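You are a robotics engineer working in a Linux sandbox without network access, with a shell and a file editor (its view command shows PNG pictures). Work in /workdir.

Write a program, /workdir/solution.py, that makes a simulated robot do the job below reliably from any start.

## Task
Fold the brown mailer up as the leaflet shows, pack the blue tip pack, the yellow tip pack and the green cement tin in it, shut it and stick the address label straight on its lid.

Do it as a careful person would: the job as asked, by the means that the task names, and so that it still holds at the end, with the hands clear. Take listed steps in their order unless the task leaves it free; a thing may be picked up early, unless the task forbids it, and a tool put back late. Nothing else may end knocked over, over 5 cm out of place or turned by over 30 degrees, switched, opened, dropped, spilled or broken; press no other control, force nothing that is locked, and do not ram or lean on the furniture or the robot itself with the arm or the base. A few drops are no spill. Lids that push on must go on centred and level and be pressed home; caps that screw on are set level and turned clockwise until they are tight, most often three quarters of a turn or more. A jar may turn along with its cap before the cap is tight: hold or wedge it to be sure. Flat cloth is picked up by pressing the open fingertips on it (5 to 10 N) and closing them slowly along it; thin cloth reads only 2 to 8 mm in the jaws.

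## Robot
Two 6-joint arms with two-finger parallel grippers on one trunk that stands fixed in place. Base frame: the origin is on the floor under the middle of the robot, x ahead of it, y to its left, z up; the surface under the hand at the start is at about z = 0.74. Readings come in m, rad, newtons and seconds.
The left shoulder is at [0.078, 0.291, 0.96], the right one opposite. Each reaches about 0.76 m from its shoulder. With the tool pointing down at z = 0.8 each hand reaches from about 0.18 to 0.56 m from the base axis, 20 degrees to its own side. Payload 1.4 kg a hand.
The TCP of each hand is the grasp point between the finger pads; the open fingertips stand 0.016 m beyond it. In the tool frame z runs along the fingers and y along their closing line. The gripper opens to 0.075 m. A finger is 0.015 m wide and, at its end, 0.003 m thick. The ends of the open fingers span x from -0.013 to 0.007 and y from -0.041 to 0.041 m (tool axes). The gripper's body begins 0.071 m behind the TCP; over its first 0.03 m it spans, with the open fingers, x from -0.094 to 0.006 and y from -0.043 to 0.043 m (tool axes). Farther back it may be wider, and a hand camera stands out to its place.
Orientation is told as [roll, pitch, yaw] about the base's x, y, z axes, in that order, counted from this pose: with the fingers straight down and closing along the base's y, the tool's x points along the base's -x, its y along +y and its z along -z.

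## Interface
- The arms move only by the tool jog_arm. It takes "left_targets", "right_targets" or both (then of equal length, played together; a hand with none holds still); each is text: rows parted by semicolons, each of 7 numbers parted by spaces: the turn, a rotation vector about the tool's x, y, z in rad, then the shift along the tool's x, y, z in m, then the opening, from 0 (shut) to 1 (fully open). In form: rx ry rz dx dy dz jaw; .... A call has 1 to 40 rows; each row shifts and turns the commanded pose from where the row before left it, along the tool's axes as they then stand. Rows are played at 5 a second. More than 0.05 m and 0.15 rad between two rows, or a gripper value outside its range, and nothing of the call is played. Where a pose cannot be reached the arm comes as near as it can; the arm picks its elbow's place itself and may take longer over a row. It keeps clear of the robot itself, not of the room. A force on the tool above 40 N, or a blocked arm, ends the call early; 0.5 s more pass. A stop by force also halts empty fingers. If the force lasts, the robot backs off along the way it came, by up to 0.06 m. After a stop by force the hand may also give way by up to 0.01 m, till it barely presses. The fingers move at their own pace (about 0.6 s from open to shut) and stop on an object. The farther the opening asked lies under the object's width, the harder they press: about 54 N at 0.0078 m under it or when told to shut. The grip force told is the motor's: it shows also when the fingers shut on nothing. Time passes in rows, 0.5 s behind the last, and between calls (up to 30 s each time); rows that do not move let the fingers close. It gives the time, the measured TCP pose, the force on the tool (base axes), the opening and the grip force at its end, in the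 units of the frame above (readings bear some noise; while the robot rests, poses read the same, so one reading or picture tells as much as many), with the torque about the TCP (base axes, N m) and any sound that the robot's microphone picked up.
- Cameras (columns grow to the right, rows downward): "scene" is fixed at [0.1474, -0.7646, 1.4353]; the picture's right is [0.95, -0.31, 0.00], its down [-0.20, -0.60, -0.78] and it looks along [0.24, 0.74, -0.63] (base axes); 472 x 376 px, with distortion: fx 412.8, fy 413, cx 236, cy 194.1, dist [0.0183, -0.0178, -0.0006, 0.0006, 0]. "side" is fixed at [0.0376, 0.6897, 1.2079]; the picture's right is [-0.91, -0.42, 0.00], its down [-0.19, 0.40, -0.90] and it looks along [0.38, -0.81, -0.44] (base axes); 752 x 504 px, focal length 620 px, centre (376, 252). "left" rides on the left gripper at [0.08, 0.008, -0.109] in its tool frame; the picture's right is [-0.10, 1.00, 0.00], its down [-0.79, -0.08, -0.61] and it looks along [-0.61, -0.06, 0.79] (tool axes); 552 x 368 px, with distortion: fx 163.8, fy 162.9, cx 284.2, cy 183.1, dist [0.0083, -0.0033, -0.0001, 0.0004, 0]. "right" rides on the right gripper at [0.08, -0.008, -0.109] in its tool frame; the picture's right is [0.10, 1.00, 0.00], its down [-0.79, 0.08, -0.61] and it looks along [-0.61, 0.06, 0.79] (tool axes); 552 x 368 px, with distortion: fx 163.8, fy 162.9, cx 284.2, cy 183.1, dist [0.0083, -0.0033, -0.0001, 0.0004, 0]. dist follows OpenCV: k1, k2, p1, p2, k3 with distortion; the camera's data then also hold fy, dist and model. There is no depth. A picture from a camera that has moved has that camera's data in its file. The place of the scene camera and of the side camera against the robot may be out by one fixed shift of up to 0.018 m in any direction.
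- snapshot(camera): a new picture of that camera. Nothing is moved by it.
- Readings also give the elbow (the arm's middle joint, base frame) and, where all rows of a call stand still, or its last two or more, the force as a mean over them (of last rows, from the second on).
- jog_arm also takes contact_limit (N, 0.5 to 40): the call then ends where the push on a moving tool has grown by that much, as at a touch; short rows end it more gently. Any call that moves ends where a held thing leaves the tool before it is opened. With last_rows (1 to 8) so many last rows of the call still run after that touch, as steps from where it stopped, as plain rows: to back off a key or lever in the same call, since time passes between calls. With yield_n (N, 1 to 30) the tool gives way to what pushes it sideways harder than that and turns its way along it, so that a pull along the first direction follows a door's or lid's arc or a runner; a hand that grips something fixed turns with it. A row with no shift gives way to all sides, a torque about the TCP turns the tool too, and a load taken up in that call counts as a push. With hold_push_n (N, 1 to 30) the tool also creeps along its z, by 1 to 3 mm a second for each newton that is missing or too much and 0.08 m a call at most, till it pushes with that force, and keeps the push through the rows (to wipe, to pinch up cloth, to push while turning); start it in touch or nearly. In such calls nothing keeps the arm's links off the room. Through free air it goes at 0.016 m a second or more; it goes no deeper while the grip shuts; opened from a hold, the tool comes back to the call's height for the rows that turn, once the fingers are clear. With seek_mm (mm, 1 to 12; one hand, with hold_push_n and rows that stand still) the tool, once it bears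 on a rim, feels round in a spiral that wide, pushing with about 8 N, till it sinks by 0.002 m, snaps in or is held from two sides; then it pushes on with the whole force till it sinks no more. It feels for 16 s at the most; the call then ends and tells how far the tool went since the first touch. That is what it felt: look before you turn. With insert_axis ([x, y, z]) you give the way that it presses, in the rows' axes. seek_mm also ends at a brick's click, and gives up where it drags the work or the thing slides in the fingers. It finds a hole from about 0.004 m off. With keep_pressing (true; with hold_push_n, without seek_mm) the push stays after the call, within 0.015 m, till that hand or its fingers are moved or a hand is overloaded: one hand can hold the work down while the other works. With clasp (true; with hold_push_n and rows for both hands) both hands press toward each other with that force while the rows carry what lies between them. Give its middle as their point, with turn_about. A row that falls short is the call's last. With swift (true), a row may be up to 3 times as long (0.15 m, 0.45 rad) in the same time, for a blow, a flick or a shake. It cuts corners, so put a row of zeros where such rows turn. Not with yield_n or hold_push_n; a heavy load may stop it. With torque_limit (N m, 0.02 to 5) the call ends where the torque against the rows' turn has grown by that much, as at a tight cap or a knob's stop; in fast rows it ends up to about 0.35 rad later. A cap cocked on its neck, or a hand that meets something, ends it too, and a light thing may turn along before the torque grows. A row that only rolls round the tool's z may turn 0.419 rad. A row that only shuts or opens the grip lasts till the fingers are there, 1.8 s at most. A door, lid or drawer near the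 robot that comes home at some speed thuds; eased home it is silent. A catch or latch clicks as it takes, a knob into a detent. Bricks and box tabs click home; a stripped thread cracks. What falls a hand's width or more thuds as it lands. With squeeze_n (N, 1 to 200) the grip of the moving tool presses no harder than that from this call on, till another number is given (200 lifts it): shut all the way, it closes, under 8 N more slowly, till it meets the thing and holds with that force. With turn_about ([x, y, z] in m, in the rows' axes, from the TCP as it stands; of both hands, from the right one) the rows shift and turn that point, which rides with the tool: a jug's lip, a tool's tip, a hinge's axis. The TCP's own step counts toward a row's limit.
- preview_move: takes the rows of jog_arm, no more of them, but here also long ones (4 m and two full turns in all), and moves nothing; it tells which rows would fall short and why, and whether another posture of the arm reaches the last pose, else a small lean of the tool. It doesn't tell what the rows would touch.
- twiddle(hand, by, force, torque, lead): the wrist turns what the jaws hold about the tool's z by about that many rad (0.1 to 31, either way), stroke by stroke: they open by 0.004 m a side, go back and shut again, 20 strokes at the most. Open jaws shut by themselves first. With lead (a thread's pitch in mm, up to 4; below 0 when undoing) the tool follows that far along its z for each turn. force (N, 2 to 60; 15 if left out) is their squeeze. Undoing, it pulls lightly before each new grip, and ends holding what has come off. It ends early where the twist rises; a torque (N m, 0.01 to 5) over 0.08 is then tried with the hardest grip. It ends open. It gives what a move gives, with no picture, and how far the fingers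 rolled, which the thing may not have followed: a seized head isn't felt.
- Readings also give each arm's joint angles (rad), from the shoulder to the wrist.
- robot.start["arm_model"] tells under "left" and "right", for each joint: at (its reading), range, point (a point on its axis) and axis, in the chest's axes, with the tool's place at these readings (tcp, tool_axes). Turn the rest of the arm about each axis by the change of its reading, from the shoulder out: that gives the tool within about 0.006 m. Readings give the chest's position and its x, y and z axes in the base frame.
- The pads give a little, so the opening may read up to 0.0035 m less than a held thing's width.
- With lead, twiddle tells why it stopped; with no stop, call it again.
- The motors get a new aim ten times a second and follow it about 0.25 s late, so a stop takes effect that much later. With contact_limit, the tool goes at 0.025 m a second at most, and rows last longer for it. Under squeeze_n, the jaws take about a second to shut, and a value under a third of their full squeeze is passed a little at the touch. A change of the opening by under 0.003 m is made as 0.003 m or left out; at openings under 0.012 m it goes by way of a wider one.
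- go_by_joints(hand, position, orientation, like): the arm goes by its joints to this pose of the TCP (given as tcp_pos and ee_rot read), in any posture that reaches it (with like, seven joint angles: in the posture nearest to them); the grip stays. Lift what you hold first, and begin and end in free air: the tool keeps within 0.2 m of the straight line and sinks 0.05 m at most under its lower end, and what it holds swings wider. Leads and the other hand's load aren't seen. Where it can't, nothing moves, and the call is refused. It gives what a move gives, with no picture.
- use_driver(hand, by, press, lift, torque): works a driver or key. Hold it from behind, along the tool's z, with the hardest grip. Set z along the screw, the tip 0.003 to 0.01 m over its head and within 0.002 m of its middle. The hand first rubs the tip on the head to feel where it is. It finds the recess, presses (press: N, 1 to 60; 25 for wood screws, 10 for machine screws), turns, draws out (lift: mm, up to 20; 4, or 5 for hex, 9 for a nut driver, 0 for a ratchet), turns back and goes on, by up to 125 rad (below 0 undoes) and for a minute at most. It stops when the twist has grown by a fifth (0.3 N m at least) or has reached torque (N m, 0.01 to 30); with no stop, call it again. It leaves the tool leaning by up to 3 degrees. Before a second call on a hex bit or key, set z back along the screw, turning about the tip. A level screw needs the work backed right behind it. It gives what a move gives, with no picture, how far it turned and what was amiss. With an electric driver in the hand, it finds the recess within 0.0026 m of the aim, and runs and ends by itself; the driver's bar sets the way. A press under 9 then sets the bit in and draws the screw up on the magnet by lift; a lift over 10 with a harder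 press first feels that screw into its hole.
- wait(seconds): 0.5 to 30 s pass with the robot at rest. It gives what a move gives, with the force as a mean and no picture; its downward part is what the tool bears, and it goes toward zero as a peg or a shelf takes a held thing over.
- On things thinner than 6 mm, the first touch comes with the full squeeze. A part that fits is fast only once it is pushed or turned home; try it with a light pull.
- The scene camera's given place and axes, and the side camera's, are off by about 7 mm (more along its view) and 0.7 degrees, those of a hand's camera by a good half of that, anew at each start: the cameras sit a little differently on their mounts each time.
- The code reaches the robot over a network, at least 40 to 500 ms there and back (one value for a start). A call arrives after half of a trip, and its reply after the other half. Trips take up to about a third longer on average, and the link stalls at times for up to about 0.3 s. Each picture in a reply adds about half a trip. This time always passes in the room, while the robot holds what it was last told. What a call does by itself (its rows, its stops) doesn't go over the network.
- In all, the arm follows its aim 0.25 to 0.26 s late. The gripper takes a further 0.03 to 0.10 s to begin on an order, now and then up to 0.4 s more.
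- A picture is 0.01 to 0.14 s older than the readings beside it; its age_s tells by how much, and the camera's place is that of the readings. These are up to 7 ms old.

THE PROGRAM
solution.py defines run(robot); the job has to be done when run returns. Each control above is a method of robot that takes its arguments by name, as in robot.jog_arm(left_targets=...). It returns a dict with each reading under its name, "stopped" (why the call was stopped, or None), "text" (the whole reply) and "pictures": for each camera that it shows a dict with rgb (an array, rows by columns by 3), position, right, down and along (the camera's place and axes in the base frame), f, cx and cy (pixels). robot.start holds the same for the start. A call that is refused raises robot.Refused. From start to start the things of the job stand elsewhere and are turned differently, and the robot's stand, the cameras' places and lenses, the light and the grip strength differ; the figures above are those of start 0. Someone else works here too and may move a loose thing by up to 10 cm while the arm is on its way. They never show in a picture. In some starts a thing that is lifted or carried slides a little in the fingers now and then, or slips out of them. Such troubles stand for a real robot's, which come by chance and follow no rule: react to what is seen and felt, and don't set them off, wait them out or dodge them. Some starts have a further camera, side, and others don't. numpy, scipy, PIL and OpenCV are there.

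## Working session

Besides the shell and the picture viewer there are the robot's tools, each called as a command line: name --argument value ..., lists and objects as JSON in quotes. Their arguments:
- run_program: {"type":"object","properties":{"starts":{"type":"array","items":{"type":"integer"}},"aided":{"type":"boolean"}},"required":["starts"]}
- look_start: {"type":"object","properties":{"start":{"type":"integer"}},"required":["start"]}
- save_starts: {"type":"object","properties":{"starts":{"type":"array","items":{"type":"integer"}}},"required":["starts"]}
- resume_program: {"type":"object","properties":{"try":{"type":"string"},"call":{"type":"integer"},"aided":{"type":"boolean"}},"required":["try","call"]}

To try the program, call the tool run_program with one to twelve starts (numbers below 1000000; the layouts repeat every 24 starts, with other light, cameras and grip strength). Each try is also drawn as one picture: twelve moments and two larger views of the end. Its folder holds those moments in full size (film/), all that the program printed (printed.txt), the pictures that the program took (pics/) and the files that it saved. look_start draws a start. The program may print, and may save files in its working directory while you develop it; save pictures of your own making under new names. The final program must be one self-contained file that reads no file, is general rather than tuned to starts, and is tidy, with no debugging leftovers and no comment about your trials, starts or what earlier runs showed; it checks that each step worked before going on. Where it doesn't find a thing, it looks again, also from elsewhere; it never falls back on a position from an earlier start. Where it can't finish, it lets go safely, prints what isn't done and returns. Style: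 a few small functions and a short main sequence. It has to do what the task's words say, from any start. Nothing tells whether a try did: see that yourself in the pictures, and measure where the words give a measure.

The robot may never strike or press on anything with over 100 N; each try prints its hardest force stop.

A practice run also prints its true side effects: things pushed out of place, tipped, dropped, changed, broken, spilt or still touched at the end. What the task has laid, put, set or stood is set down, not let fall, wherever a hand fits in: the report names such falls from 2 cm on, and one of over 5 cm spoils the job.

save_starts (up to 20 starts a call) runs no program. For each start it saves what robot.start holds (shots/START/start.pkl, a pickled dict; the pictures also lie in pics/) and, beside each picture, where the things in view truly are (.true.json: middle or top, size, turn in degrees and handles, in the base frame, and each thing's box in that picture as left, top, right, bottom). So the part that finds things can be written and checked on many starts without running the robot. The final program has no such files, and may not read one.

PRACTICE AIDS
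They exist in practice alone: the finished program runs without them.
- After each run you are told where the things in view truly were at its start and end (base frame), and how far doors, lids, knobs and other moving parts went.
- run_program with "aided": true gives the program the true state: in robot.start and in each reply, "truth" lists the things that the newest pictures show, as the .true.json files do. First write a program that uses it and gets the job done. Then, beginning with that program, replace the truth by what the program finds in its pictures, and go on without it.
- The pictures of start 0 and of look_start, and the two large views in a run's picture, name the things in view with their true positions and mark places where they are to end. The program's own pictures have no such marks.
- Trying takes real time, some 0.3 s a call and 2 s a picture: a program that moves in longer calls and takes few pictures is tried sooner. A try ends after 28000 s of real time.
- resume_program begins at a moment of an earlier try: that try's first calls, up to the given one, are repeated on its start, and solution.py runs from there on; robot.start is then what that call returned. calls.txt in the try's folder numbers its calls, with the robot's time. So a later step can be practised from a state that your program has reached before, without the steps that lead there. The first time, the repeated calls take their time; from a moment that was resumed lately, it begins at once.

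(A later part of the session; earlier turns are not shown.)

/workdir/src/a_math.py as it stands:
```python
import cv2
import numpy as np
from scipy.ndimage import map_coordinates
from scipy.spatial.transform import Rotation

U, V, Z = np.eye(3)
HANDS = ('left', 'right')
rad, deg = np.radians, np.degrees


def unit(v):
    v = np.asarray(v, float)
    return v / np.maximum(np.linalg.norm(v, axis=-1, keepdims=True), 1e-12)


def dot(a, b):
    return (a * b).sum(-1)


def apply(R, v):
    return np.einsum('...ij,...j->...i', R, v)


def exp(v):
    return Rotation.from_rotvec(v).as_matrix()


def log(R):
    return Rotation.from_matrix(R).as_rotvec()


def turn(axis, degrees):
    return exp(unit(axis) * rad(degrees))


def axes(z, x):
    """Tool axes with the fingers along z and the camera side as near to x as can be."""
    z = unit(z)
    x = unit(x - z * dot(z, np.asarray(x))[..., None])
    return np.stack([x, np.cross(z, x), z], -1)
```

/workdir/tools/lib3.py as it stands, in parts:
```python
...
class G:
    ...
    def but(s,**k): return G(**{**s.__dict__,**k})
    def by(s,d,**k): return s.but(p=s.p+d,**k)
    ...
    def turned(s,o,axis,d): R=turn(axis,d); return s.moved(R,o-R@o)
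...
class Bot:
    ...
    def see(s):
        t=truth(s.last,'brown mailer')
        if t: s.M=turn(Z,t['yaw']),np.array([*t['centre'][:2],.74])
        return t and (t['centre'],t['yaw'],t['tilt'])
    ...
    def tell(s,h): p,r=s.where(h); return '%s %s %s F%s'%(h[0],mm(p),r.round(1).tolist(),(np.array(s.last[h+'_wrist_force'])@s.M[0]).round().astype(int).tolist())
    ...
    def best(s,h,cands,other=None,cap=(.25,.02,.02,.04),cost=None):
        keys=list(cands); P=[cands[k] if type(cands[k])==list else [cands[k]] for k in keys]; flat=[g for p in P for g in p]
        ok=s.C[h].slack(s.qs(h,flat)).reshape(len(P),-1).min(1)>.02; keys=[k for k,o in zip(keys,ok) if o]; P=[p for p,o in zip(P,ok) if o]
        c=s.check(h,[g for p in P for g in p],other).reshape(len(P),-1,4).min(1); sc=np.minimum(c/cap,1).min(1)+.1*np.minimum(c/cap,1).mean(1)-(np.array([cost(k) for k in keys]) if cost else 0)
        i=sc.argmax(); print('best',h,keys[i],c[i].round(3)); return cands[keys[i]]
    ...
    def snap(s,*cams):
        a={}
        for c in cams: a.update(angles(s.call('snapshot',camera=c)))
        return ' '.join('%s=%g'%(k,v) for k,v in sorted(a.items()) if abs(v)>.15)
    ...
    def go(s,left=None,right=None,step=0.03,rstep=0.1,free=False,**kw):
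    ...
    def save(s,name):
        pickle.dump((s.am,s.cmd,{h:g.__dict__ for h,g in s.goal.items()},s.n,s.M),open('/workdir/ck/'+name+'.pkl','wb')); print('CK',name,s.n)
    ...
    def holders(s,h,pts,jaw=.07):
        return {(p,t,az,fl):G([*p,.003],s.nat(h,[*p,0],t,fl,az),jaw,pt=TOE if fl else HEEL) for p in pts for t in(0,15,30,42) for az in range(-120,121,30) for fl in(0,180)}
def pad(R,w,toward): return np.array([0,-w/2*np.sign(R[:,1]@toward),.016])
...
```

```bash
cd /workdir && ls -la && cat mk.sh dry.sh && wc -l src/* tools/* exp/*
```

```text
total 72
drwxr-xr-x 11 agent agent  4096 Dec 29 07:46 .
drwxr-xr-x 22 root  root   4096 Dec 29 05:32 ..
drwxr-xr-x  2 agent agent  4096 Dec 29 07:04 ck
-rwxr-xr-x  1 agent agent   217 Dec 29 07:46 dry.sh
drwxr-xr-x  2 agent agent  4096 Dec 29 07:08 exp
-rwxr-xr-x  1 agent agent   112 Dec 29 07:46 mk.sh
drwxr-xr-x  2 agent agent  4096 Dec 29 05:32 pics
drwxr-xr-x 27 agent agent  4096 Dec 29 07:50 runs
drwxr-xr-x 26 agent agent  4096 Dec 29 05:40 shots
-rw-r--r--  1 agent agent 16306 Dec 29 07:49 solution.py
drwxr-xr-x  2 agent agent  4096 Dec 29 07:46 src
drwxr-xr-x  3 agent agent  4096 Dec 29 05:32 start0
drwxr-xr-x  2 agent agent  4096 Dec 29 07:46 tools
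drwxr-xr-x  2 agent agent  4096 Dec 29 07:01 v
#!/bin/bash
cat /workdir/src/a_math.py /workdir/src/b_arm.py /workdir/tools/lib3.py "$@" > /workdir/solution.py
#!/bin/bash
cd /workdir; python3 -c "
exec(open('solution.py').read().replace(\"def save(s,name):\",\"def save(s,name):\n        return\"))
run(Fake(${1:-11}))" 2>&1 | grep -v '^[0-9 ]' | cut -c1-200 | tail -${2:-12}
   40 src/a_math.py
  131 src/b_arm.py
   18 tools/avg.py
   38 tools/ba.py
   14 tools/body.py
   13 tools/cal11.py
    6 tools/cam.py
   37 tools/errm.py
   19 tools/errm2.py
    7 tools/errm3.py
   29 tools/errm4.py
   23 tools/errm5.py
   84 tools/fit1.py
   15 tools/g1.py
   38 tools/g2.py
   34 tools/kin.py
   66 tools/lib0.py
   74 tools/lib1.py
  107 tools/lib2.py
  108 tools/lib3.py
   13 tools/mont.py
   20 tools/pr.py
   31 tools/pr2.py
   14 tools/pr3.py
    8 tools/rect.py
   12 tools/trk.py
   17 exp/e1.py
   23 exp/e10.py
   15 exp/e11.py
   25 exp/e12.py
   12 exp/e2.py
   11 exp/e3.py
   22 exp/e4.py
   15 exp/e5.py
   16 exp/e6.py
   15 exp/e7.py
   20 exp/e8.py
   21 exp/e9.py
 1211 total
```

```bash
cd /workdir && cat src/a_math.py src/b_arm.py
```

```text
import cv2
import numpy as np
from scipy.ndimage import map_coordinates
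from scipy.spatial.transform import Rotation

U, V, Z = np.eye(3)
HANDS = ('left', 'right')
rad, deg = np.radians, np.degrees


def unit(v):
    v = np.asarray(v, float)
    return v / np.maximum(np.linalg.norm(v, axis=-1, keepdims=True), 1e-12)


def dot(a, b):
    return (a * b).sum(-1)


def apply(R, v):
    return np.einsum('...ij,...j->...i', R, v)


def exp(v):
    return Rotation.from_rotvec(v).as_matrix()


def log(R):
    return Rotation.from_matrix(R).as_rotvec()


def turn(axis, degrees):
    return exp(unit(axis) * rad(degrees))


def axes(z, x):
    """Tool axes with the fingers along z and the camera side as near to x as can be."""
    z = unit(z)
    x = unit(x - z * dot(z, np.asarray(x))[..., None])
    return np.stack([x, np.cross(z, x), z], -1)


# ---------------------------------------------------------------- the arms

JOINTS = [0, 1, 3, 4, 5, 6]
GAIN = np.array([80, 80, 80, 10, 10, 10.])
FRICTION = np.array([2.5, 4.5, 4, 3, 2.5, 4]) * 1e-3
SAG = rad([.05, .05, .02, .29, .6, 0])
SHOULDER, UPPER, FORE, CRANK, DROP = .02, .264, .2523, .2404, .074
WRIST = np.array([-.044, 0, -.1663])
TIP = np.array([0, 0, .016])
OPEN = .075


def balls_along(a, b, r, n):
    return [(*p, r) for p in np.linspace(a, b, n)]


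def hand_balls():
    """Spheres that fill the shut hand, in tool axes, and the way each one goes as the jaws open."""
    finger = [(-.003, .0015, .013, .003), (.003, .0015, .013, .003), (.002, .002, .005, .004), (-.008, .002, .005, .004)]
    finger += balls_along((.001, .003, -.005), (-.018, .003, -.005), .005, 3)
    finger += balls_along((-.001, .005, -.018), (-.029, .005, -.018), .007, 3)
    finger += balls_along((-.005, .009, -.036), (-.048, .009, -.038), .011, 4)
    finger += balls_along((-.009, .015, -.058), (-.08, .015, -.058), .015, 4)
    body = [b for y in (-.03, 0, .03) for b in balls_along((-.012, y, -.078), (-.076, y, -.078), .018, 3)]
    body += balls_along((-.044, 0, -.105), (-.044, 0, -.166), .031, 3)
    body += balls_along((0, 0, -.125), (.055, 0, -.125), .01, 4) + [(.085, 0, -.117, .02)]
    balls = np.vstack([finger, np.array(finger) * [1, -1, 1, 1], body])
    return balls, np.repeat([.5, -.5, 0], [len(finger), len(finger), len(body)])


HAND, SPREAD = hand_balls()


class Arm:
    """Closed-form kinematics. error holds six joint offsets, then the mount's shift and turn."""

    def __init__(self, model, chest, error):
        self.side = np.sign(model['point'][0][1])
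        self.foot = np.array([*model['point'][0][:2], model['point'][1][2]]) + chest
        self.low, self.high = np.array(model['range'])[JOINTS].T
        self.error = error

    def chain(self, q):
        """TCP, tool axes, joint points and joint axes of the nominal arm."""
        q = np.moveaxis(np.asarray(q), -1, 0)[..., None]
        out = U * np.cos(q[0]) - V * self.side * np.sin(q[0])
        across = np.cross(Z, out)
        way = lambda angle: out * np.sin(angle) + Z * np.cos(angle)
        pitch = q[1] + q[2] + q[3]
        shoulder = self.foot + SHOULDER * out
        elbow = shoulder + UPPER * way(q[1])
        knuckle = elbow + FORE * way(q[1] + q[2] - CRANK)
        wrist = knuckle + DROP * way(pitch)
        swing = way(pitch - np.pi / 2)
        z = way(pitch) * np.sin(q[4]) - across * self.side * np.cos(q[4])
        x = -swing * np.cos(q[5]) + np.cross(z, swing) * self.side * np.sin(q[5])
        R = np.stack([x, np.cross(z, x), z], -1)
        points = np.stack([self.foot + 0 * out, shoulder, elbow, knuckle, wrist, wrist], -2)
        spins = np.stack([0 * out - Z * self.side, across, across, across, swing * self.side, -z * self.side], -2)
        return wrist - R @ WRIST, R, points, spins

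    def joints(self, tcp, R):
        """Nominal joint angles for a pose; out of reach, the elbow's angle is below its range."""
        wrist = tcp + R @ WRIST - self.foot
        out = unit(wrist * [1, 1, 0])
        z = R[..., 2]
        pitch = np.arctan2(-dot(z, out), -z[..., 2]) + np.pi
        r = dot(wrist, out) - SHOULDER - DROP * np.sin(pitch)
        h = wrist[..., 2] - DROP * np.cos(pitch)
        c = (r * r + h * h - UPPER ** 2 - FORE ** 2) / (2 * UPPER * FORE)
        bend = np.arccos(np.clip(c, -1, 1))
        q1 = np.arctan2(r, h) - np.arctan2(FORE * np.sin(bend), UPPER + FORE * np.cos(bend))
        swing = -out * np.cos(pitch)[..., None] + Z * np.sin(pitch)[..., None]
        return np.stack([-self.side * np.arctan2(out[..., 1], out[..., 0]), q1,
                         bend + CRANK - 10 * np.maximum(c - 1, 0), pitch - q1 - bend - CRANK,
                         np.arccos(np.clip(-self.side * dot(z, np.cross(Z, out)), -1, 1)),
                         np.arctan2(self.side * dot(R[..., 0], np.cross(z, swing)), -dot(R[..., 0], swing))], -1)

    def slack(self, q):
        """How far the joints are from their ends and from a stretched elbow."""
        return np.minimum(np.minimum(q - self.low, self.high - q).min(-1), q[..., 2] - CRANK - .15)

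    def effort(self, q, force, point=TIP):
        """Joint torques that put a force on the work at a point of the tool."""
        tcp, R, points, spins = self.chain(q)
        return dot(np.cross(spins, (tcp + apply(R, point))[..., None, :] - points), np.asarray(force)[..., None, :])

    def sag(self, q, effort=0):
        """How far the links stand from their readings, by offsets and under load."""
        tcp, R, points, spins = self.chain(q)
        middles = np.stack([points[..., 1:3, :].mean(-2), points[..., 2:4, :].mean(-2), points[..., 4, :],
                            tcp + R @ [-.03, 0, -.09]], -2)
        borne = np.array([[12, 10, 8, 8], [12, 10, 8, 8], [0, 10, 8, 8], [0, 0, 8, 8], [0, 0, 0, 8], [0, 0, 0, 8]])
        load = dot(np.cross(borne @ middles - borne.sum(1)[:, None] * points, -Z), spins) - effort
        return self.error[:6] + SAG * load + np.tanh(load / .1) * [0, 0, 0, .0024, 0, 0]

    def true(self, q, effort=0):
        """The chain as it truly stands at these readings."""
        tcp, R, points, spins = self.chain(q + self.sag(q, effort))
        B = exp(self.error[9:12])
        place = lambda p: (p - self.foot) @ B.T + self.foot + self.error[6:9]
        return place(tcp), B @ R, place(points), spins @ B.T

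    def readings(self, tcp, R, force=np.zeros(3), point=TIP):
        """Readings at which the tool truly has this pose, and the torques for the force."""
        B = exp(self.error[9:12])
        q = self.joints((tcp - self.foot - self.error[6:9]) @ B + self.foot, B.T @ R)
        effort = self.effort(q, force, point)
        return q - self.sag(q, effort), effort

    def balls(self, q, jaw):
        """Spheres that fill hand and arm: centres and radii."""
        tcp, R, points, spins = self.true(q)
        hand = HAND[:, :3] + SPREAD[:, None] * V * np.asarray(jaw)[..., None, None]
        shoulder, elbow, knuckle, wrist = (points[..., k, :] for k in (1, 2, 3, 4))
        swing, down = spins[..., 4, :] * self.side, unit(wrist - knuckle)
        crook = elbow + .06 * np.cross(unit(knuckle - elbow), spins[..., 2, :])
        arm = [wrist - .072 * swing, wrist - .035 * swing, wrist + .035 * swing, wrist + .07 * swing + .022 * down,
               wrist + .07 * swing - .015 * down, knuckle + .015 * down]
        arm += [crook + (knuckle - crook) * k for k in np.linspace(0, .84, 6)]
        arm += [shoulder + (elbow - shoulder) * k for k in np.linspace(.25, 1, 4)]
        centres = np.concatenate([tcp[..., None, :] + hand @ np.swapaxes(R, -1, -2), np.stack(arm, -2)], -2)
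        return centres, np.r_[HAND[:, 3], .032, .032, .032, .028, .028, .05, [.035] * 6, [.045] * 4]


def gap_between(a, b):
    """Least distance between two sets of spheres."""
    d = dot(a[0], a[0])[..., :, None] + dot(b[0], b[0])[..., None, :] - 2 * a[0] @ np.swapaxes(b[0], -1, -2)
    return (np.sqrt(np.maximum(d, 0)) - a[1][:, None] - b[1]).min((-1, -2))
```

```bash
cd /workdir && cat tools/lib3.py exp/e11.py
```

```text
import os, pickle, time, itertools
np.set_printoptions(precision=4,suppress=True,linewidth=200)
H=HANDS; DOWN=np.diag([-1.,1,-1]); HEEL=np.array([.006,0,.016]); TOE=np.array([-.006,0,.016]); OTHER=dict(zip(H,H[::-1]))
def notes(r):
    return ' // '.join(l for l in r['text'].split('\n') if l and not l.startswith(('t:','left_','right_','chest','left joints','right joints','stops so far')))
def truth(r,name):
    for t in r.get('truth',[]):
        if t['name']==name: return t
def angles(r):
    return {''.join(w[0] for w in t['name'][13:].split()):t['now'] for t in r.get('truth',[]) if 'now' in t}
def mm(v): return np.round(np.array(v)*1e3,1).tolist()
class G:
    def __init__(s,p,R,jaw=0,F=(0,0,0),pt=TIP): s.p=np.array(p,float); s.R=R; s.jaw=jaw; s.F=np.array(F,float); s.pt=np.array(pt,float)
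    def but(s,**k): return G(**{**s.__dict__,**k})
    def by(s,d,**k): return s.but(p=s.p+d,**k)
    def at(s,pt): return s.but(p=s.p+s.R@(np.array(pt)-s.pt),pt=pt)
    def moved(s,R,t): return s.but(p=R@s.p+t,R=R@s.R,F=R@s.F)
    def turned(s,o,axis,d): R=turn(axis,d); return s.moved(R,o-R@o)
    def tcp(s): return s.p-s.R@s.pt
class Bot:
    def __init__(s,robot,start,ck=None):
        s.r=robot; s.last=robot.start; cal=pickle.load(open('/workdir/ck/cal.pkl','rb'))
        if ck: s.am,s.cmd,goal,s.n,s.M=pickle.load(open('/workdir/ck/'+ck+'.pkl','rb'))
        else: s.am=robot.start['arm_model']; s.n=0; s.sync(); s.see()
        s.C={h:Arm(s.am[h],np.array([0,0,.96]),cal[start,h][:12]) for h in H}
        s.goal={h:G(**goal[h]) if ck else G(*s.C[h].true(s.q(h))[:2],s.last[h+'_width'],pt=[0,0,0]) for h in H}
    def see(s):
        t=truth(s.last,'brown mailer')
        if t: s.M=turn(Z,t['yaw']),np.array([*t['centre'][:2],.74])
        return t and (t['centre'],t['yaw'],t['tilt'])
    def sync(s): s.cmd={h:(np.array(s.last[h+'_tcp_pos']),Rotation.from_euler('xyz',s.last[h+'_ee_rot']).as_matrix()@DOWN) for h in H}
    def q(s,h): return np.array(s.last[h+'_joint angles'])[JOINTS]
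    def where(s,h):
        g=s.goal[h]; C=s.C[h]; q=s.q(h); p,R=C.true(q,C.effort(q,g.F,g.pt))[:2]; return (p+R@g.pt-s.M[1])@s.M[0],deg(log(R@g.R.T)@s.M[0])
    def tell(s,h): p,r=s.where(h); return '%s %s %s F%s'%(h[0],mm(p),r.round(1).tolist(),(np.array(s.last[h+'_wrist_force'])@s.M[0]).round().astype(int).tolist())
    def qs(s,h,gs):
        gs=[g.moved(*s.M) for g in gs]; return s.C[h].readings(np.array([g.tcp() for g in gs]),np.array([g.R for g in gs]))[0]
    def check(s,h,gs,other=None):
        "slack (rad), table, stand, other-arm clearances per goal"
        C=s.C[h]; q=s.qs(h,gs); c,r=C.balls(q,np.array([g.jaw for g in gs])); o=OTHER[h]; n=len(HAND); up=np.r_[HAND[:,2]<-.02,[True]*(len(r)-n)]
        ob=s.C[o].balls(s.qs(o,other),np.array([g.jaw for g in other])) if other else s.C[o].balls(s.q(o)[None],np.array([s.goal[o].jaw]))
        gap=np.min([gap_between((c,r),(x,ob[1])) for x in ob[0]],0)
        return np.c_[C.slack(q),(c[...,2]-r)[:,up].min(1)-.743,np.maximum(c[:,:n,0]-r[:n]-.17,c[:,:n,2]-r[:n]-.85).min(1),gap]
    def best(s,h,cands,other=None,cap=(.25,.02,.02,.04),cost=None):
        keys=list(cands); P=[cands[k] if type(cands[k])==list else [cands[k]] for k in keys]; flat=[g for p in P for g in p]
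        ok=s.C[h].slack(s.qs(h,flat)).reshape(len(P),-1).min(1)>.02; keys=[k for k,o in zip(keys,ok) if o]; P=[p for p,o in zip(P,ok) if o]
        c=s.check(h,[g for p in P for g in p],other).reshape(len(P),-1,4).min(1); sc=np.minimum(c/cap,1).min(1)+.1*np.minimum(c/cap,1).mean(1)-(np.array([cost(k) for k in keys]) if cost else 0)
        i=sc.argmax(); print('best',h,keys[i],c[i].round(3)); return cands[keys[i]]
    def path(s,h,wps,step,rstep,free):
        g=s.goal[h]; C=s.C[h]; q,t=C.readings(g.tcp(),g.R,g.F,g.pt); d=t/GAIN; out=[]; sg=np.zeros(6)
        for w in wps:
            w=w.moved(*s.M); g=g.at(w.pt)
            if free:
                q1=C.readings(w.tcp(),w.R)[0]; assert C.slack(q1)>-.02,('IK',h,w.p,q1)
                n=int(abs(q1-q).max()/.11)+1; out+=[(q+(q1-q)*i/n+d*(1-i/n),w.jaw) for i in range(1,n+1)]; q=q1; d=0
            else:
                r=log(g.R.T@w.R); n=max(1,int(np.ceil(max(np.linalg.norm(w.p-g.p)/step,np.linalg.norm(r)/rstep,np.linalg.norm(w.F-g.F)/6)-1e-6)))
                for k in np.arange(1,n+1)/n:
                    m=w.but(p=g.p+(w.p-g.p)*k,R=g.R@exp(r*k),F=g.F+(w.F-g.F)*k); q1,t=C.readings(m.tcp(),m.R,m.F,m.pt); d=t/GAIN; assert C.slack(q1)>-.03,('IK',h,m.p,q1)
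                    sg=np.where(abs(q1-q)>5e-4,np.sign(q1-q),sg); q=q1; out.append((q+d+FRICTION*sg,w.jaw))
            g=w
        s.goal[h]=g; fine=[]; p0,R0=s.cmd[h]
        for q,j in out:
            q=np.clip(q,C.low+.005,C.high-.005); q[2]=max(q[2],CRANK+.05)
            p,R=C.chain(q)[:2]; d=log(R0.T@R); n=int(max(np.linalg.norm(p-p0)/0.048,np.linalg.norm(d)/0.145))+1
            fine+=[(p0+(p-p0)*i/n,R0@exp(d*i/n),min(1,j/.075)) for i in range(1,n+1)]; p0,R0=p,R
        return fine
    def call(s,name,**kw):
        r=getattr(s.r,name)(**kw); s.n+=1
        if 't' in r: s.last=r
        return r
    def snap(s,*cams):
        a={}
        for c in cams: a.update(angles(s.call('snapshot',camera=c)))
        return ' '.join('%s=%g'%(k,v) for k,v in sorted(a.items()) if abs(v)>.15)
    def g(s,h): R,t=s.M; return s.goal[h].moved(R.T,-R.T@t)
    def go(s,left=None,right=None,step=0.03,rstep=0.1,free=False,**kw):
        paths={h:s.path(h,w if type(w)==list else [w],step,rstep,free) for h,w in (('left',left),('right',right)) if w}
        n=max(len(v) for v in paths.values())
        for k in range(0,n,40):
            a={}
            for h,v in paths.items():
                rows=[]
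                for i in range(k,min(n,k+40)):
                    p,R,j=v[min(i,len(v)-1)]; p0,R0=s.cmd[h]
                    rows.append(' '.join('%.5f'%x for x in np.r_[log(R0.T@R),R0.T@(p-p0),j])); s.cmd[h]=(p,R)
                a[h+'_targets']=';'.join(rows)
            r=s.call('jog_arm',**a,**kw)
            if notes(r): print('NOTE',notes(r)[:160])
            if r['stopped'] or 'out of reach' in r['text']:
                s.sync()
                if 'contact_limit' not in kw: raise SystemExit
                break
        return s.last
    def save(s,name):
        pickle.dump((s.am,s.cmd,{h:g.__dict__ for h,g in s.goal.items()},s.n,s.M),open('/workdir/ck/'+name+'.pkl','wb')); print('CK',name,s.n)
    def nat(s,h,p,tilt,spin=0,az=0):
        R,t=s.M; d=(R@np.array(p)+t-s.C[h].foot)*[1,1,0]; d=turn(Z,az)@unit(d)@R
        return axes(d*np.sin(rad(tilt))-Z*np.cos(rad(tilt)),-d)@turn(Z,spin)
    def holders(s,h,pts,jaw=.07):
        return {(p,t,az,fl):G([*p,.003],s.nat(h,[*p,0],t,fl,az),jaw,pt=TOE if fl else HEEL) for p in pts for t in(0,15,30,42) for az in range(-120,121,30) for fl in(0,180)}
def pad(R,w,toward): return np.array([0,-w/2*np.sign(R[:,1]@toward),.016])
class Fake:
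    "dry run: no physics"
    def __init__(s,start):
        import json,glob
        s.start=pickle.load(open(f'/workdir/shots/{start}/start.pkl','rb')); s.start['truth']=[t for f in glob.glob(f'/workdir/shots/{start}/pics/*.true.json') for t in json.load(open(f))['things']]; s.start.update(text='',stopped=None)
    def __getattr__(s,n): return lambda **k:s.start
def run(robot):
    b=Bot(robot,11); W=.075; o=np.array([0,-.0563,.0015])
    R0=axes(-Z,U); lift=G([.06,-.134,0],turn(U,8)@R0,W,pt=pad(R0,W,V))
    def arc(g,a,k): h=g.turned(o,-U,a); return h.but(R=turn(-U,k*a)@g.R)
    hold=b.best('left',b.holders('left',[(u,v) for u in(-.09,-.07,-.05,-.03) for v in(0,.02)],.06),[lift,arc(lift,40,.3)],cost=lambda k:-k[0][0]*4)
    b.go(right=lift.by([0,0,.08]),free=True); b.go(hold.by([0,0,.08]),free=True); b.go(hold); b.go(hold.but(F=[0,0,-22])); print(b.tell('left')); b.save('h')
    for push,ang,k in((6,15,.3),(6,30,.3),(6,45,.3)):
        g=lift
        b.go(right=[g.by([0,0,.01])]); b.go(right=[g,g.but(F=[0,0,-2])],step=.004)
        g=g.by([0,.006,0],F=[0,push+1.5,-2]); b.go(right=[g,g]); s2=b.tell('right')
        g=g.but(F=[0,push,0])
        for a0 in range(0,ang,15):
            b.go(right=[arc(g,a0+a,k) for a in(5,10,15)],rstep=1)
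            print(push,a0+15,b.tell('right'),b.snap('right'))
        b.go(right=b.g('right').by([0,-.025,.01],F=[0,0,0])); b.go(right=lift.by([0,-.005,.06])); print('   rest',b.snap('right'),b.see())
```

View /workdir/start0/pics/000_scene.png

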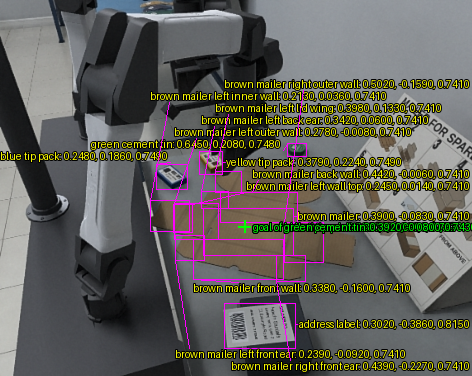

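```bash
cd /workdir && cat exp/e12.py; ls runs runs/023_start11 runs/023_start11/*/ | head -80; ls pics v
```

```text
import re
def run(robot):
    b=Bot(robot,11); b.M=np.eye(3),np.zeros(3); rng=np.random.default_rng(0); D=[]; L=b.C['left']; shown=0
    def rand(h,p):
        g=G(p,natural(b,h,p,rng.uniform(-15,45),rng.uniform(-115,115),rng.uniform(-70,70)),rng.choice([0,0,.075,.03]))
        q,e,_=b.C[h].solve(g,np.array([.7*(1 if h=='left' else 1),.6,1.3,1,1.57,0]),40); B=balls(b.C[h],q,g.jaw)
        return (g,q) if e<1e-3 and (B[:,2]-B[:,3]).min()>.765 and (B[:36,0]-B[:36,3]).min()>.19 and q[2]>.5 else None
    p=[.3,.42,.93]; b.go(left=G(p,natural(b,'left',p,15)),free=True); q0=b.q('left'); k=0
    while k<60:
        t=rand('right',rng.uniform([.28,-.1,.82],[.45,.08,.88]))
        if not t: continue
        b.go(right=t[0],free=True); k+=1; qr=b.q('right'); BR=balls(b.C['right'],qr,t[0].jaw); n=0
        while n<20:
            u=rand('left',t[0].p+rng.normal(0,[.05,.05,.035]))
            if not u: continue
            g,q1=u; ts=np.linspace(0,1,40); d=np.array([gap(balls(L,q0+(q1-q0)*s,g.jaw),BR).min() for s in ts]) if gap(balls(L,q1,g.jaw),BR).min()<-.02 else None
            if d is None: continue
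            t0=ts[np.argmax(d<.055)-1]; t1=ts[np.argmax(d<-.02)]
            if t1<.75: continue
            Q=[q0+(q1-q0)*s for s in np.r_[np.linspace(0,t0,9)[1:],np.linspace(t0,t1,33)[1:]]]; p0,R0=b.cmd['left']; rows=[]
            for q in Q:
                p,R=L.fk(q); rows.append(' '.join('%.5f'%x for x in np.r_[logr(R0.T@R),R0.T@(p-p0),g.jaw/.075])); p0,R0=p,R
            r=robot.preview_move(left_targets=';'.join(rows)); n+=1
            D.append((Q,g.jaw,qr,t[0].jaw,r['text']))
    pickle.dump((b.am,D),open('probe.pkl','wb')); 
runs:
003_start0
004_start11
005_start11
006_start11
007_start6
008_start11
009_start11
010_start11
011_start11
012_start11
013_start11
014_start11
015_start11
016_start10
016_start11
016_start20
017_start0
017_start11
017_start5
018_start11
019_start11
020_start11
021_start11
022_start11
023_start11

runs/023_start11:
calls.txt
film
film.png
pics
printed.txt
solution.py

runs/023_start11/film/:
00_0s.png
01_8s.png
02_8s.png
03_13s.png
04_19s.png
05_19s.png
06_25s.png
07_25s.png
08_30s.png
09_35s.png
10_35s.png
11_38s.png

runs/023_start11/pics/:
000_left.json
000_left.png
000_right.json
000_right.png
000_scene.json
000_scene.png
000_side.json
000_side.png
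011_right.json
011_right.png
014_right.json
014_right.png
020_right.json
020_right.png
023_right.json
023_right.png
026_right.json
026_right.png
032_right.json
032_right.png
034_right.json
034_right.png
037_right.json
037_right.png
040_right.json
040_right.png
pics:

v:
a.png
b.png
f016_start10.png
f016_start11.png
f016_start20.png
f017_start0.png
f017_start11.png
f017_start5.png
f10.png
f11.png
f20.png
flat.png
scenes0.png
scenes1.png
```

View /workdir/v/flat.png

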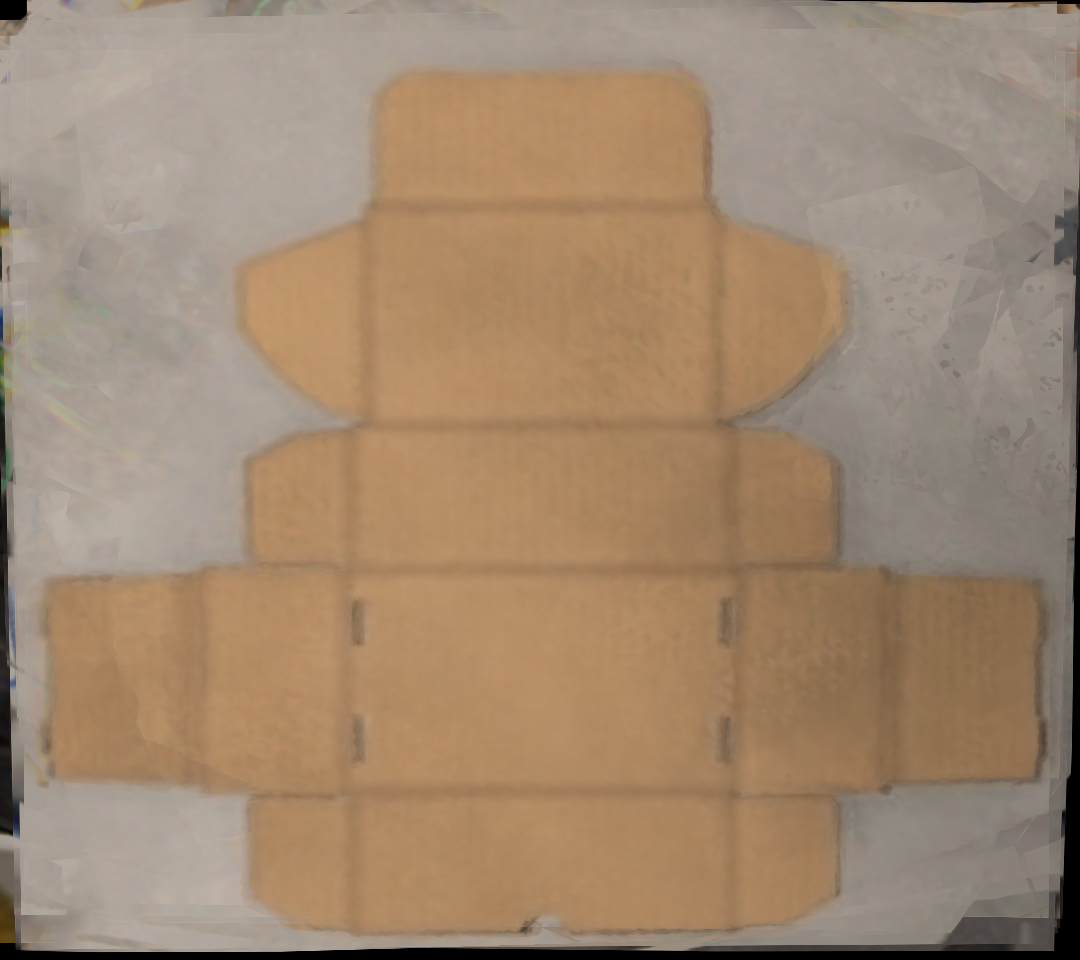

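View /workdir/runs/023_start11/film.png

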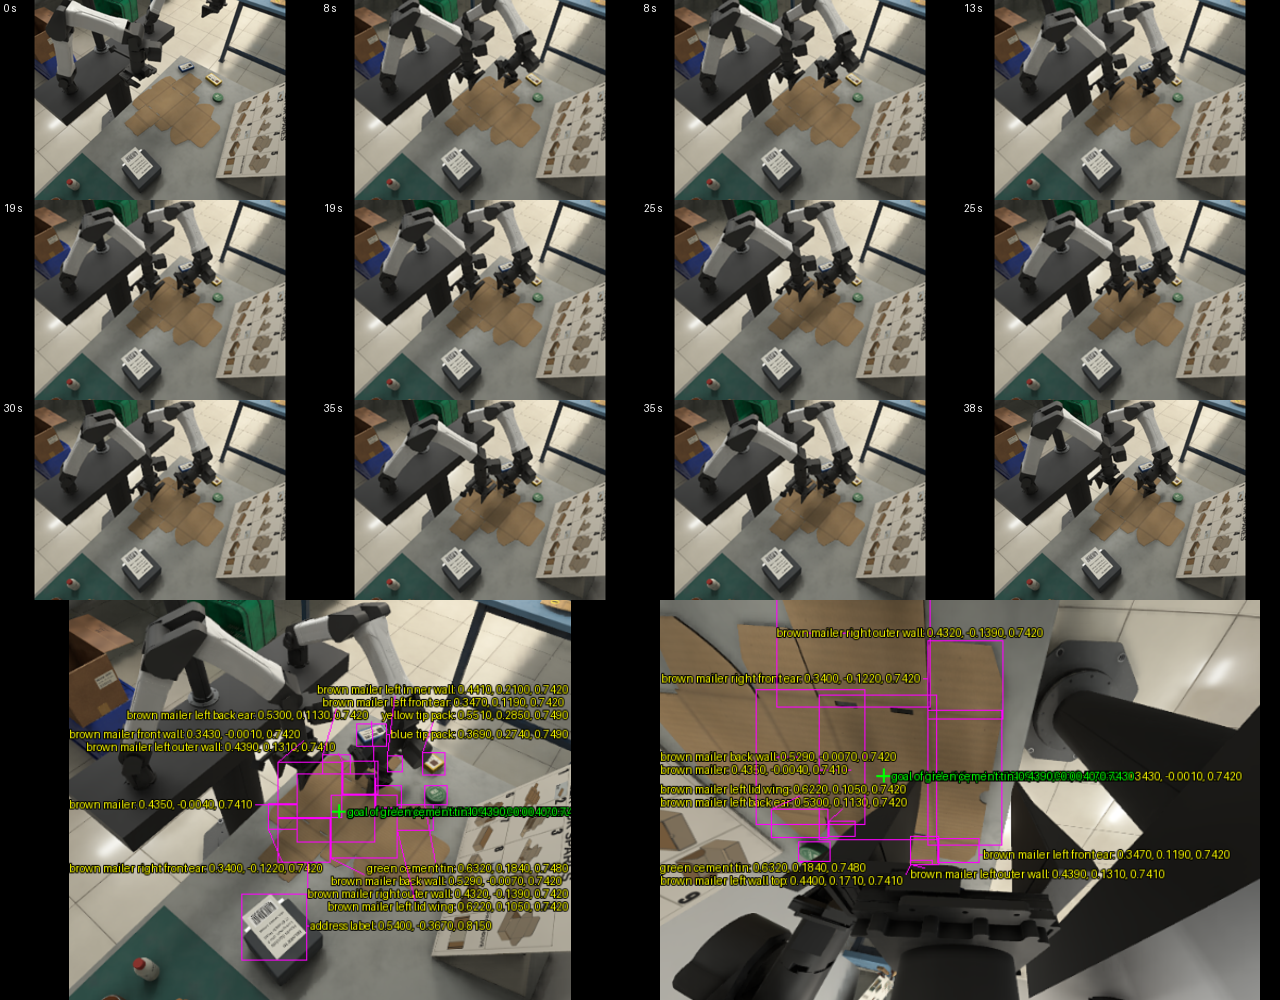

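```bash
cd /workdir && cat > exp/e13.py <<'EOF'
def run(robot):
    b=Bot(robot,11); W=.075; o=np.array([0,-.0563,.0015])
    R0=axes(-Z,U); lift=G([.04,-.134,0],turn(U,10)@R0,W,pt=pad(R0,W,V))
    def arc(g,a,k): h=g.turned(o,-U,a); return h.but(R=turn(-U,k*a)@g.R)
    hold=b.best('left',b.holders('left',[(u,v) for u in(-.09,-.07,-.05,-.03,-.01) for v in(0,.02)],.06),[lift,arc(lift,40,.3)],cap=(.15,.01,.01,.02),cost=lambda k:-k[0][0]*4)
    b.go(right=lift.by([0,0,.08]),free=True); b.go(hold.by([0,0,.08]),free=True); b.go(hold); b.go(hold.but(F=[0,0,-24])); print(b.tell('left')); b.save('h')
    for push,ang,k in((7,9,.3),(7,13,.3),(7,18,.3),(7,25,.3),(7,35,.3),(6,50,.3)):
        g=lift
        b.go(right=[g.by([0,0,.01])]); b.go(right=[g,g.but(F=[0,0,-2])],step=.004)
        g=g.by([0,.006,0],F=[0,push+1.5,-2]); b.go(right=[g,g]); s2=b.tell('right')
        g=g.but(F=[0,push,0])
        b.go(right=[arc(g,a,k) for a in np.linspace(0,ang,int(ang/5)+2)[1:]],rstep=1)
        print(push,ang,b.tell('right'),b.snap('right'))
        b.go(right=[b.g('right').by([0,-.008,-.002],F=[0,0,0]),lift.by([0,-.01,.02])]); print('   rest',b.snap('right'),b.see())
EOF
./mk.sh exp/e13.py && ./dry.sh
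```

```text
best left ((-0.01, 0.02), 30, -90, 180) [0.523 0.012 0.24  0.023]
l [-526.0, -186.3, 201.7] [25.8, 15.4, -50.2] F[-1, 0, 1]
```

run_program --starts '[11]' --aided true

```text
start 11: the program ran to its end; ended at 11 s after 3 calls; force stops 0; side effects: none; picture: runs/024_start11/film.png
truly, at the start (base frame, m): brown mailer middle [0.421, -0.001, 0.741], turned -98.0 degrees; blue tip pack middle [0.369, 0.274, 0.749], turned -116.0 degrees; brown mailer inside top [0.425, -0.001, 0.743], turned -98.0 degrees; yellow tip pack middle [0.551, 0.285, 0.749], turned 166.0 degrees; green cement tin middle [0.632, 0.184, 0.748], turned 66.0 degrees; address label middle [0.54, -0.367, 0.815], turned -99.0 degrees; brown mailer right front ear middle [0.313, -0.107, 0.741], turned to -0.0 degrees (shut 90.0, open 0.0); brown mailer right outer wall middle [0.402, -0.135, 0.741], turned to -0.0 degrees (shut 90.0, open 0.0); brown mailer right wall top middle [0.396, -0.174, 0.741], turned to 0.0 degrees (shut 90.0, open 0.0); brown mailer right inner wall middle [0.391, -0.213, 0.741], turned to 0.0 degrees (shut 90.0, open 0.0); brown mailer front wall middle [0.329, 0.012, 0.741], turned to -0.0 degrees (shut 90.0, open 0.0); brown mailer right back ear middle [0.495, -0.133, 0.741], turned to 0.0 degrees (shut 90.0, open 0.0); brown mailer back wall middle [0.513, -0.014, 0.741], turned to -0.0 degrees (shut 90.0, open 0.0); brown mailer left front ear middle [0.347, 0.131, 0.741], turned to -0.0 degrees (shut 90.0, open 0.0); brown mailer right lid wing middle [0.587, -0.139, 0.741], turned to 0.0 degrees (shut 90.0, open 0.0); brown mailer left outer wall middle [0.439, 0.133, 0.741], turned to -0.0 degrees (shut 90.0, open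 0.0)
truly, at the end (base frame, m): brown mailer middle [0.421, -0.001, 0.741], turned -98.0 degrees; blue tip pack middle [0.369, 0.274, 0.749], turned -116.0 degrees; brown mailer inside top [0.425, -0.001, 0.743], turned -98.0 degrees; yellow tip pack middle [0.551, 0.285, 0.749], turned 166.0 degrees; green cement tin middle [0.632, 0.184, 0.748], turned 66.0 degrees; address label middle [0.54, -0.367, 0.815], turned -99.0 degrees; brown mailer back wall middle [0.513, -0.014, 0.741], turned to -0.0 degrees (shut 90.0, open 0.0); brown mailer front wall middle [0.329, 0.012, 0.741], turned to -0.0 degrees (shut 90.0, open 0.0); brown mailer left outer wall middle [0.439, 0.133, 0.741], turned to -0.0 degrees (shut 90.0, open 0.0); brown mailer right front ear middle [0.313, -0.107, 0.741], turned to -0.0 degrees (shut 90.0, open 0.0); brown mailer left back ear middle [0.528, 0.105, 0.741], turned to 0.0 degrees (shut 90.0, open 0.0); brown mailer right outer wall middle [0.402, -0.135, 0.741], turned to -0.0 degrees (shut 90.0, open 0.0); brown mailer right back ear middle [0.495, -0.133, 0.741], turned to 0.0 degrees (shut 90.0, open 0.0); brown mailer left front ear middle [0.347, 0.131, 0.741], turned to -0.0 degrees (shut 90.0, open 0.0); brown mailer left wall top middle [0.445, 0.172, 0.741], turned to 0.0 degrees (shut 90.0, open 0.0); brown mailer lid middle [0.603, -0.026, 0.741], turned to -0.0 degrees (shut 90.0, open 0.0)
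truly, parts that move: brown mailer right front ear turns from 90 (shut) to 0 (open) degrees: -0 at the start, -0 to -0 on the way, -0 at the end; brown mailer right outer wall turns from 90 (shut) to 0 (open) degrees: -0 at the start, -0 to -0 on the way, -0 at the end; brown mailer right wall top turns from 90 (shut) to 0 (open) degrees: 0 at the start, 0 to 0 on the way, 0 at the end; brown mailer right inner wall turns from 90 (shut) to 0 (open) degrees: 0 at the start, 0 to 0 on the way, 0 at the end; brown mailer front wall turns from 90 (shut) to 0 (open) degrees: -0 at the start, -0 to -0 on the way, -0 at the end; brown mailer right back ear turns from 90 (shut) to 0 (open) degrees: 0 at the start, 0 to 0 on the way, 0 at the end; brown mailer back wall turns from 90 (shut) to 0 (open) degrees: -0 at the start, -0 to -0 on the way, -0 at the end; brown mailer left front ear turns from 90 (shut) to 0 (open) degrees: -0 at the start, -0 to -0 on the way, -0 at the end
best left ((-0.01, 0.02), 30, -90, 180) [0.523 0.012 0.24  0.023]
NOTE left hand out of reach, approached as far as the arm can: row 3 (row 3: the arm would meet the other arm; short by 0.016 m and 0.0 rad)
```

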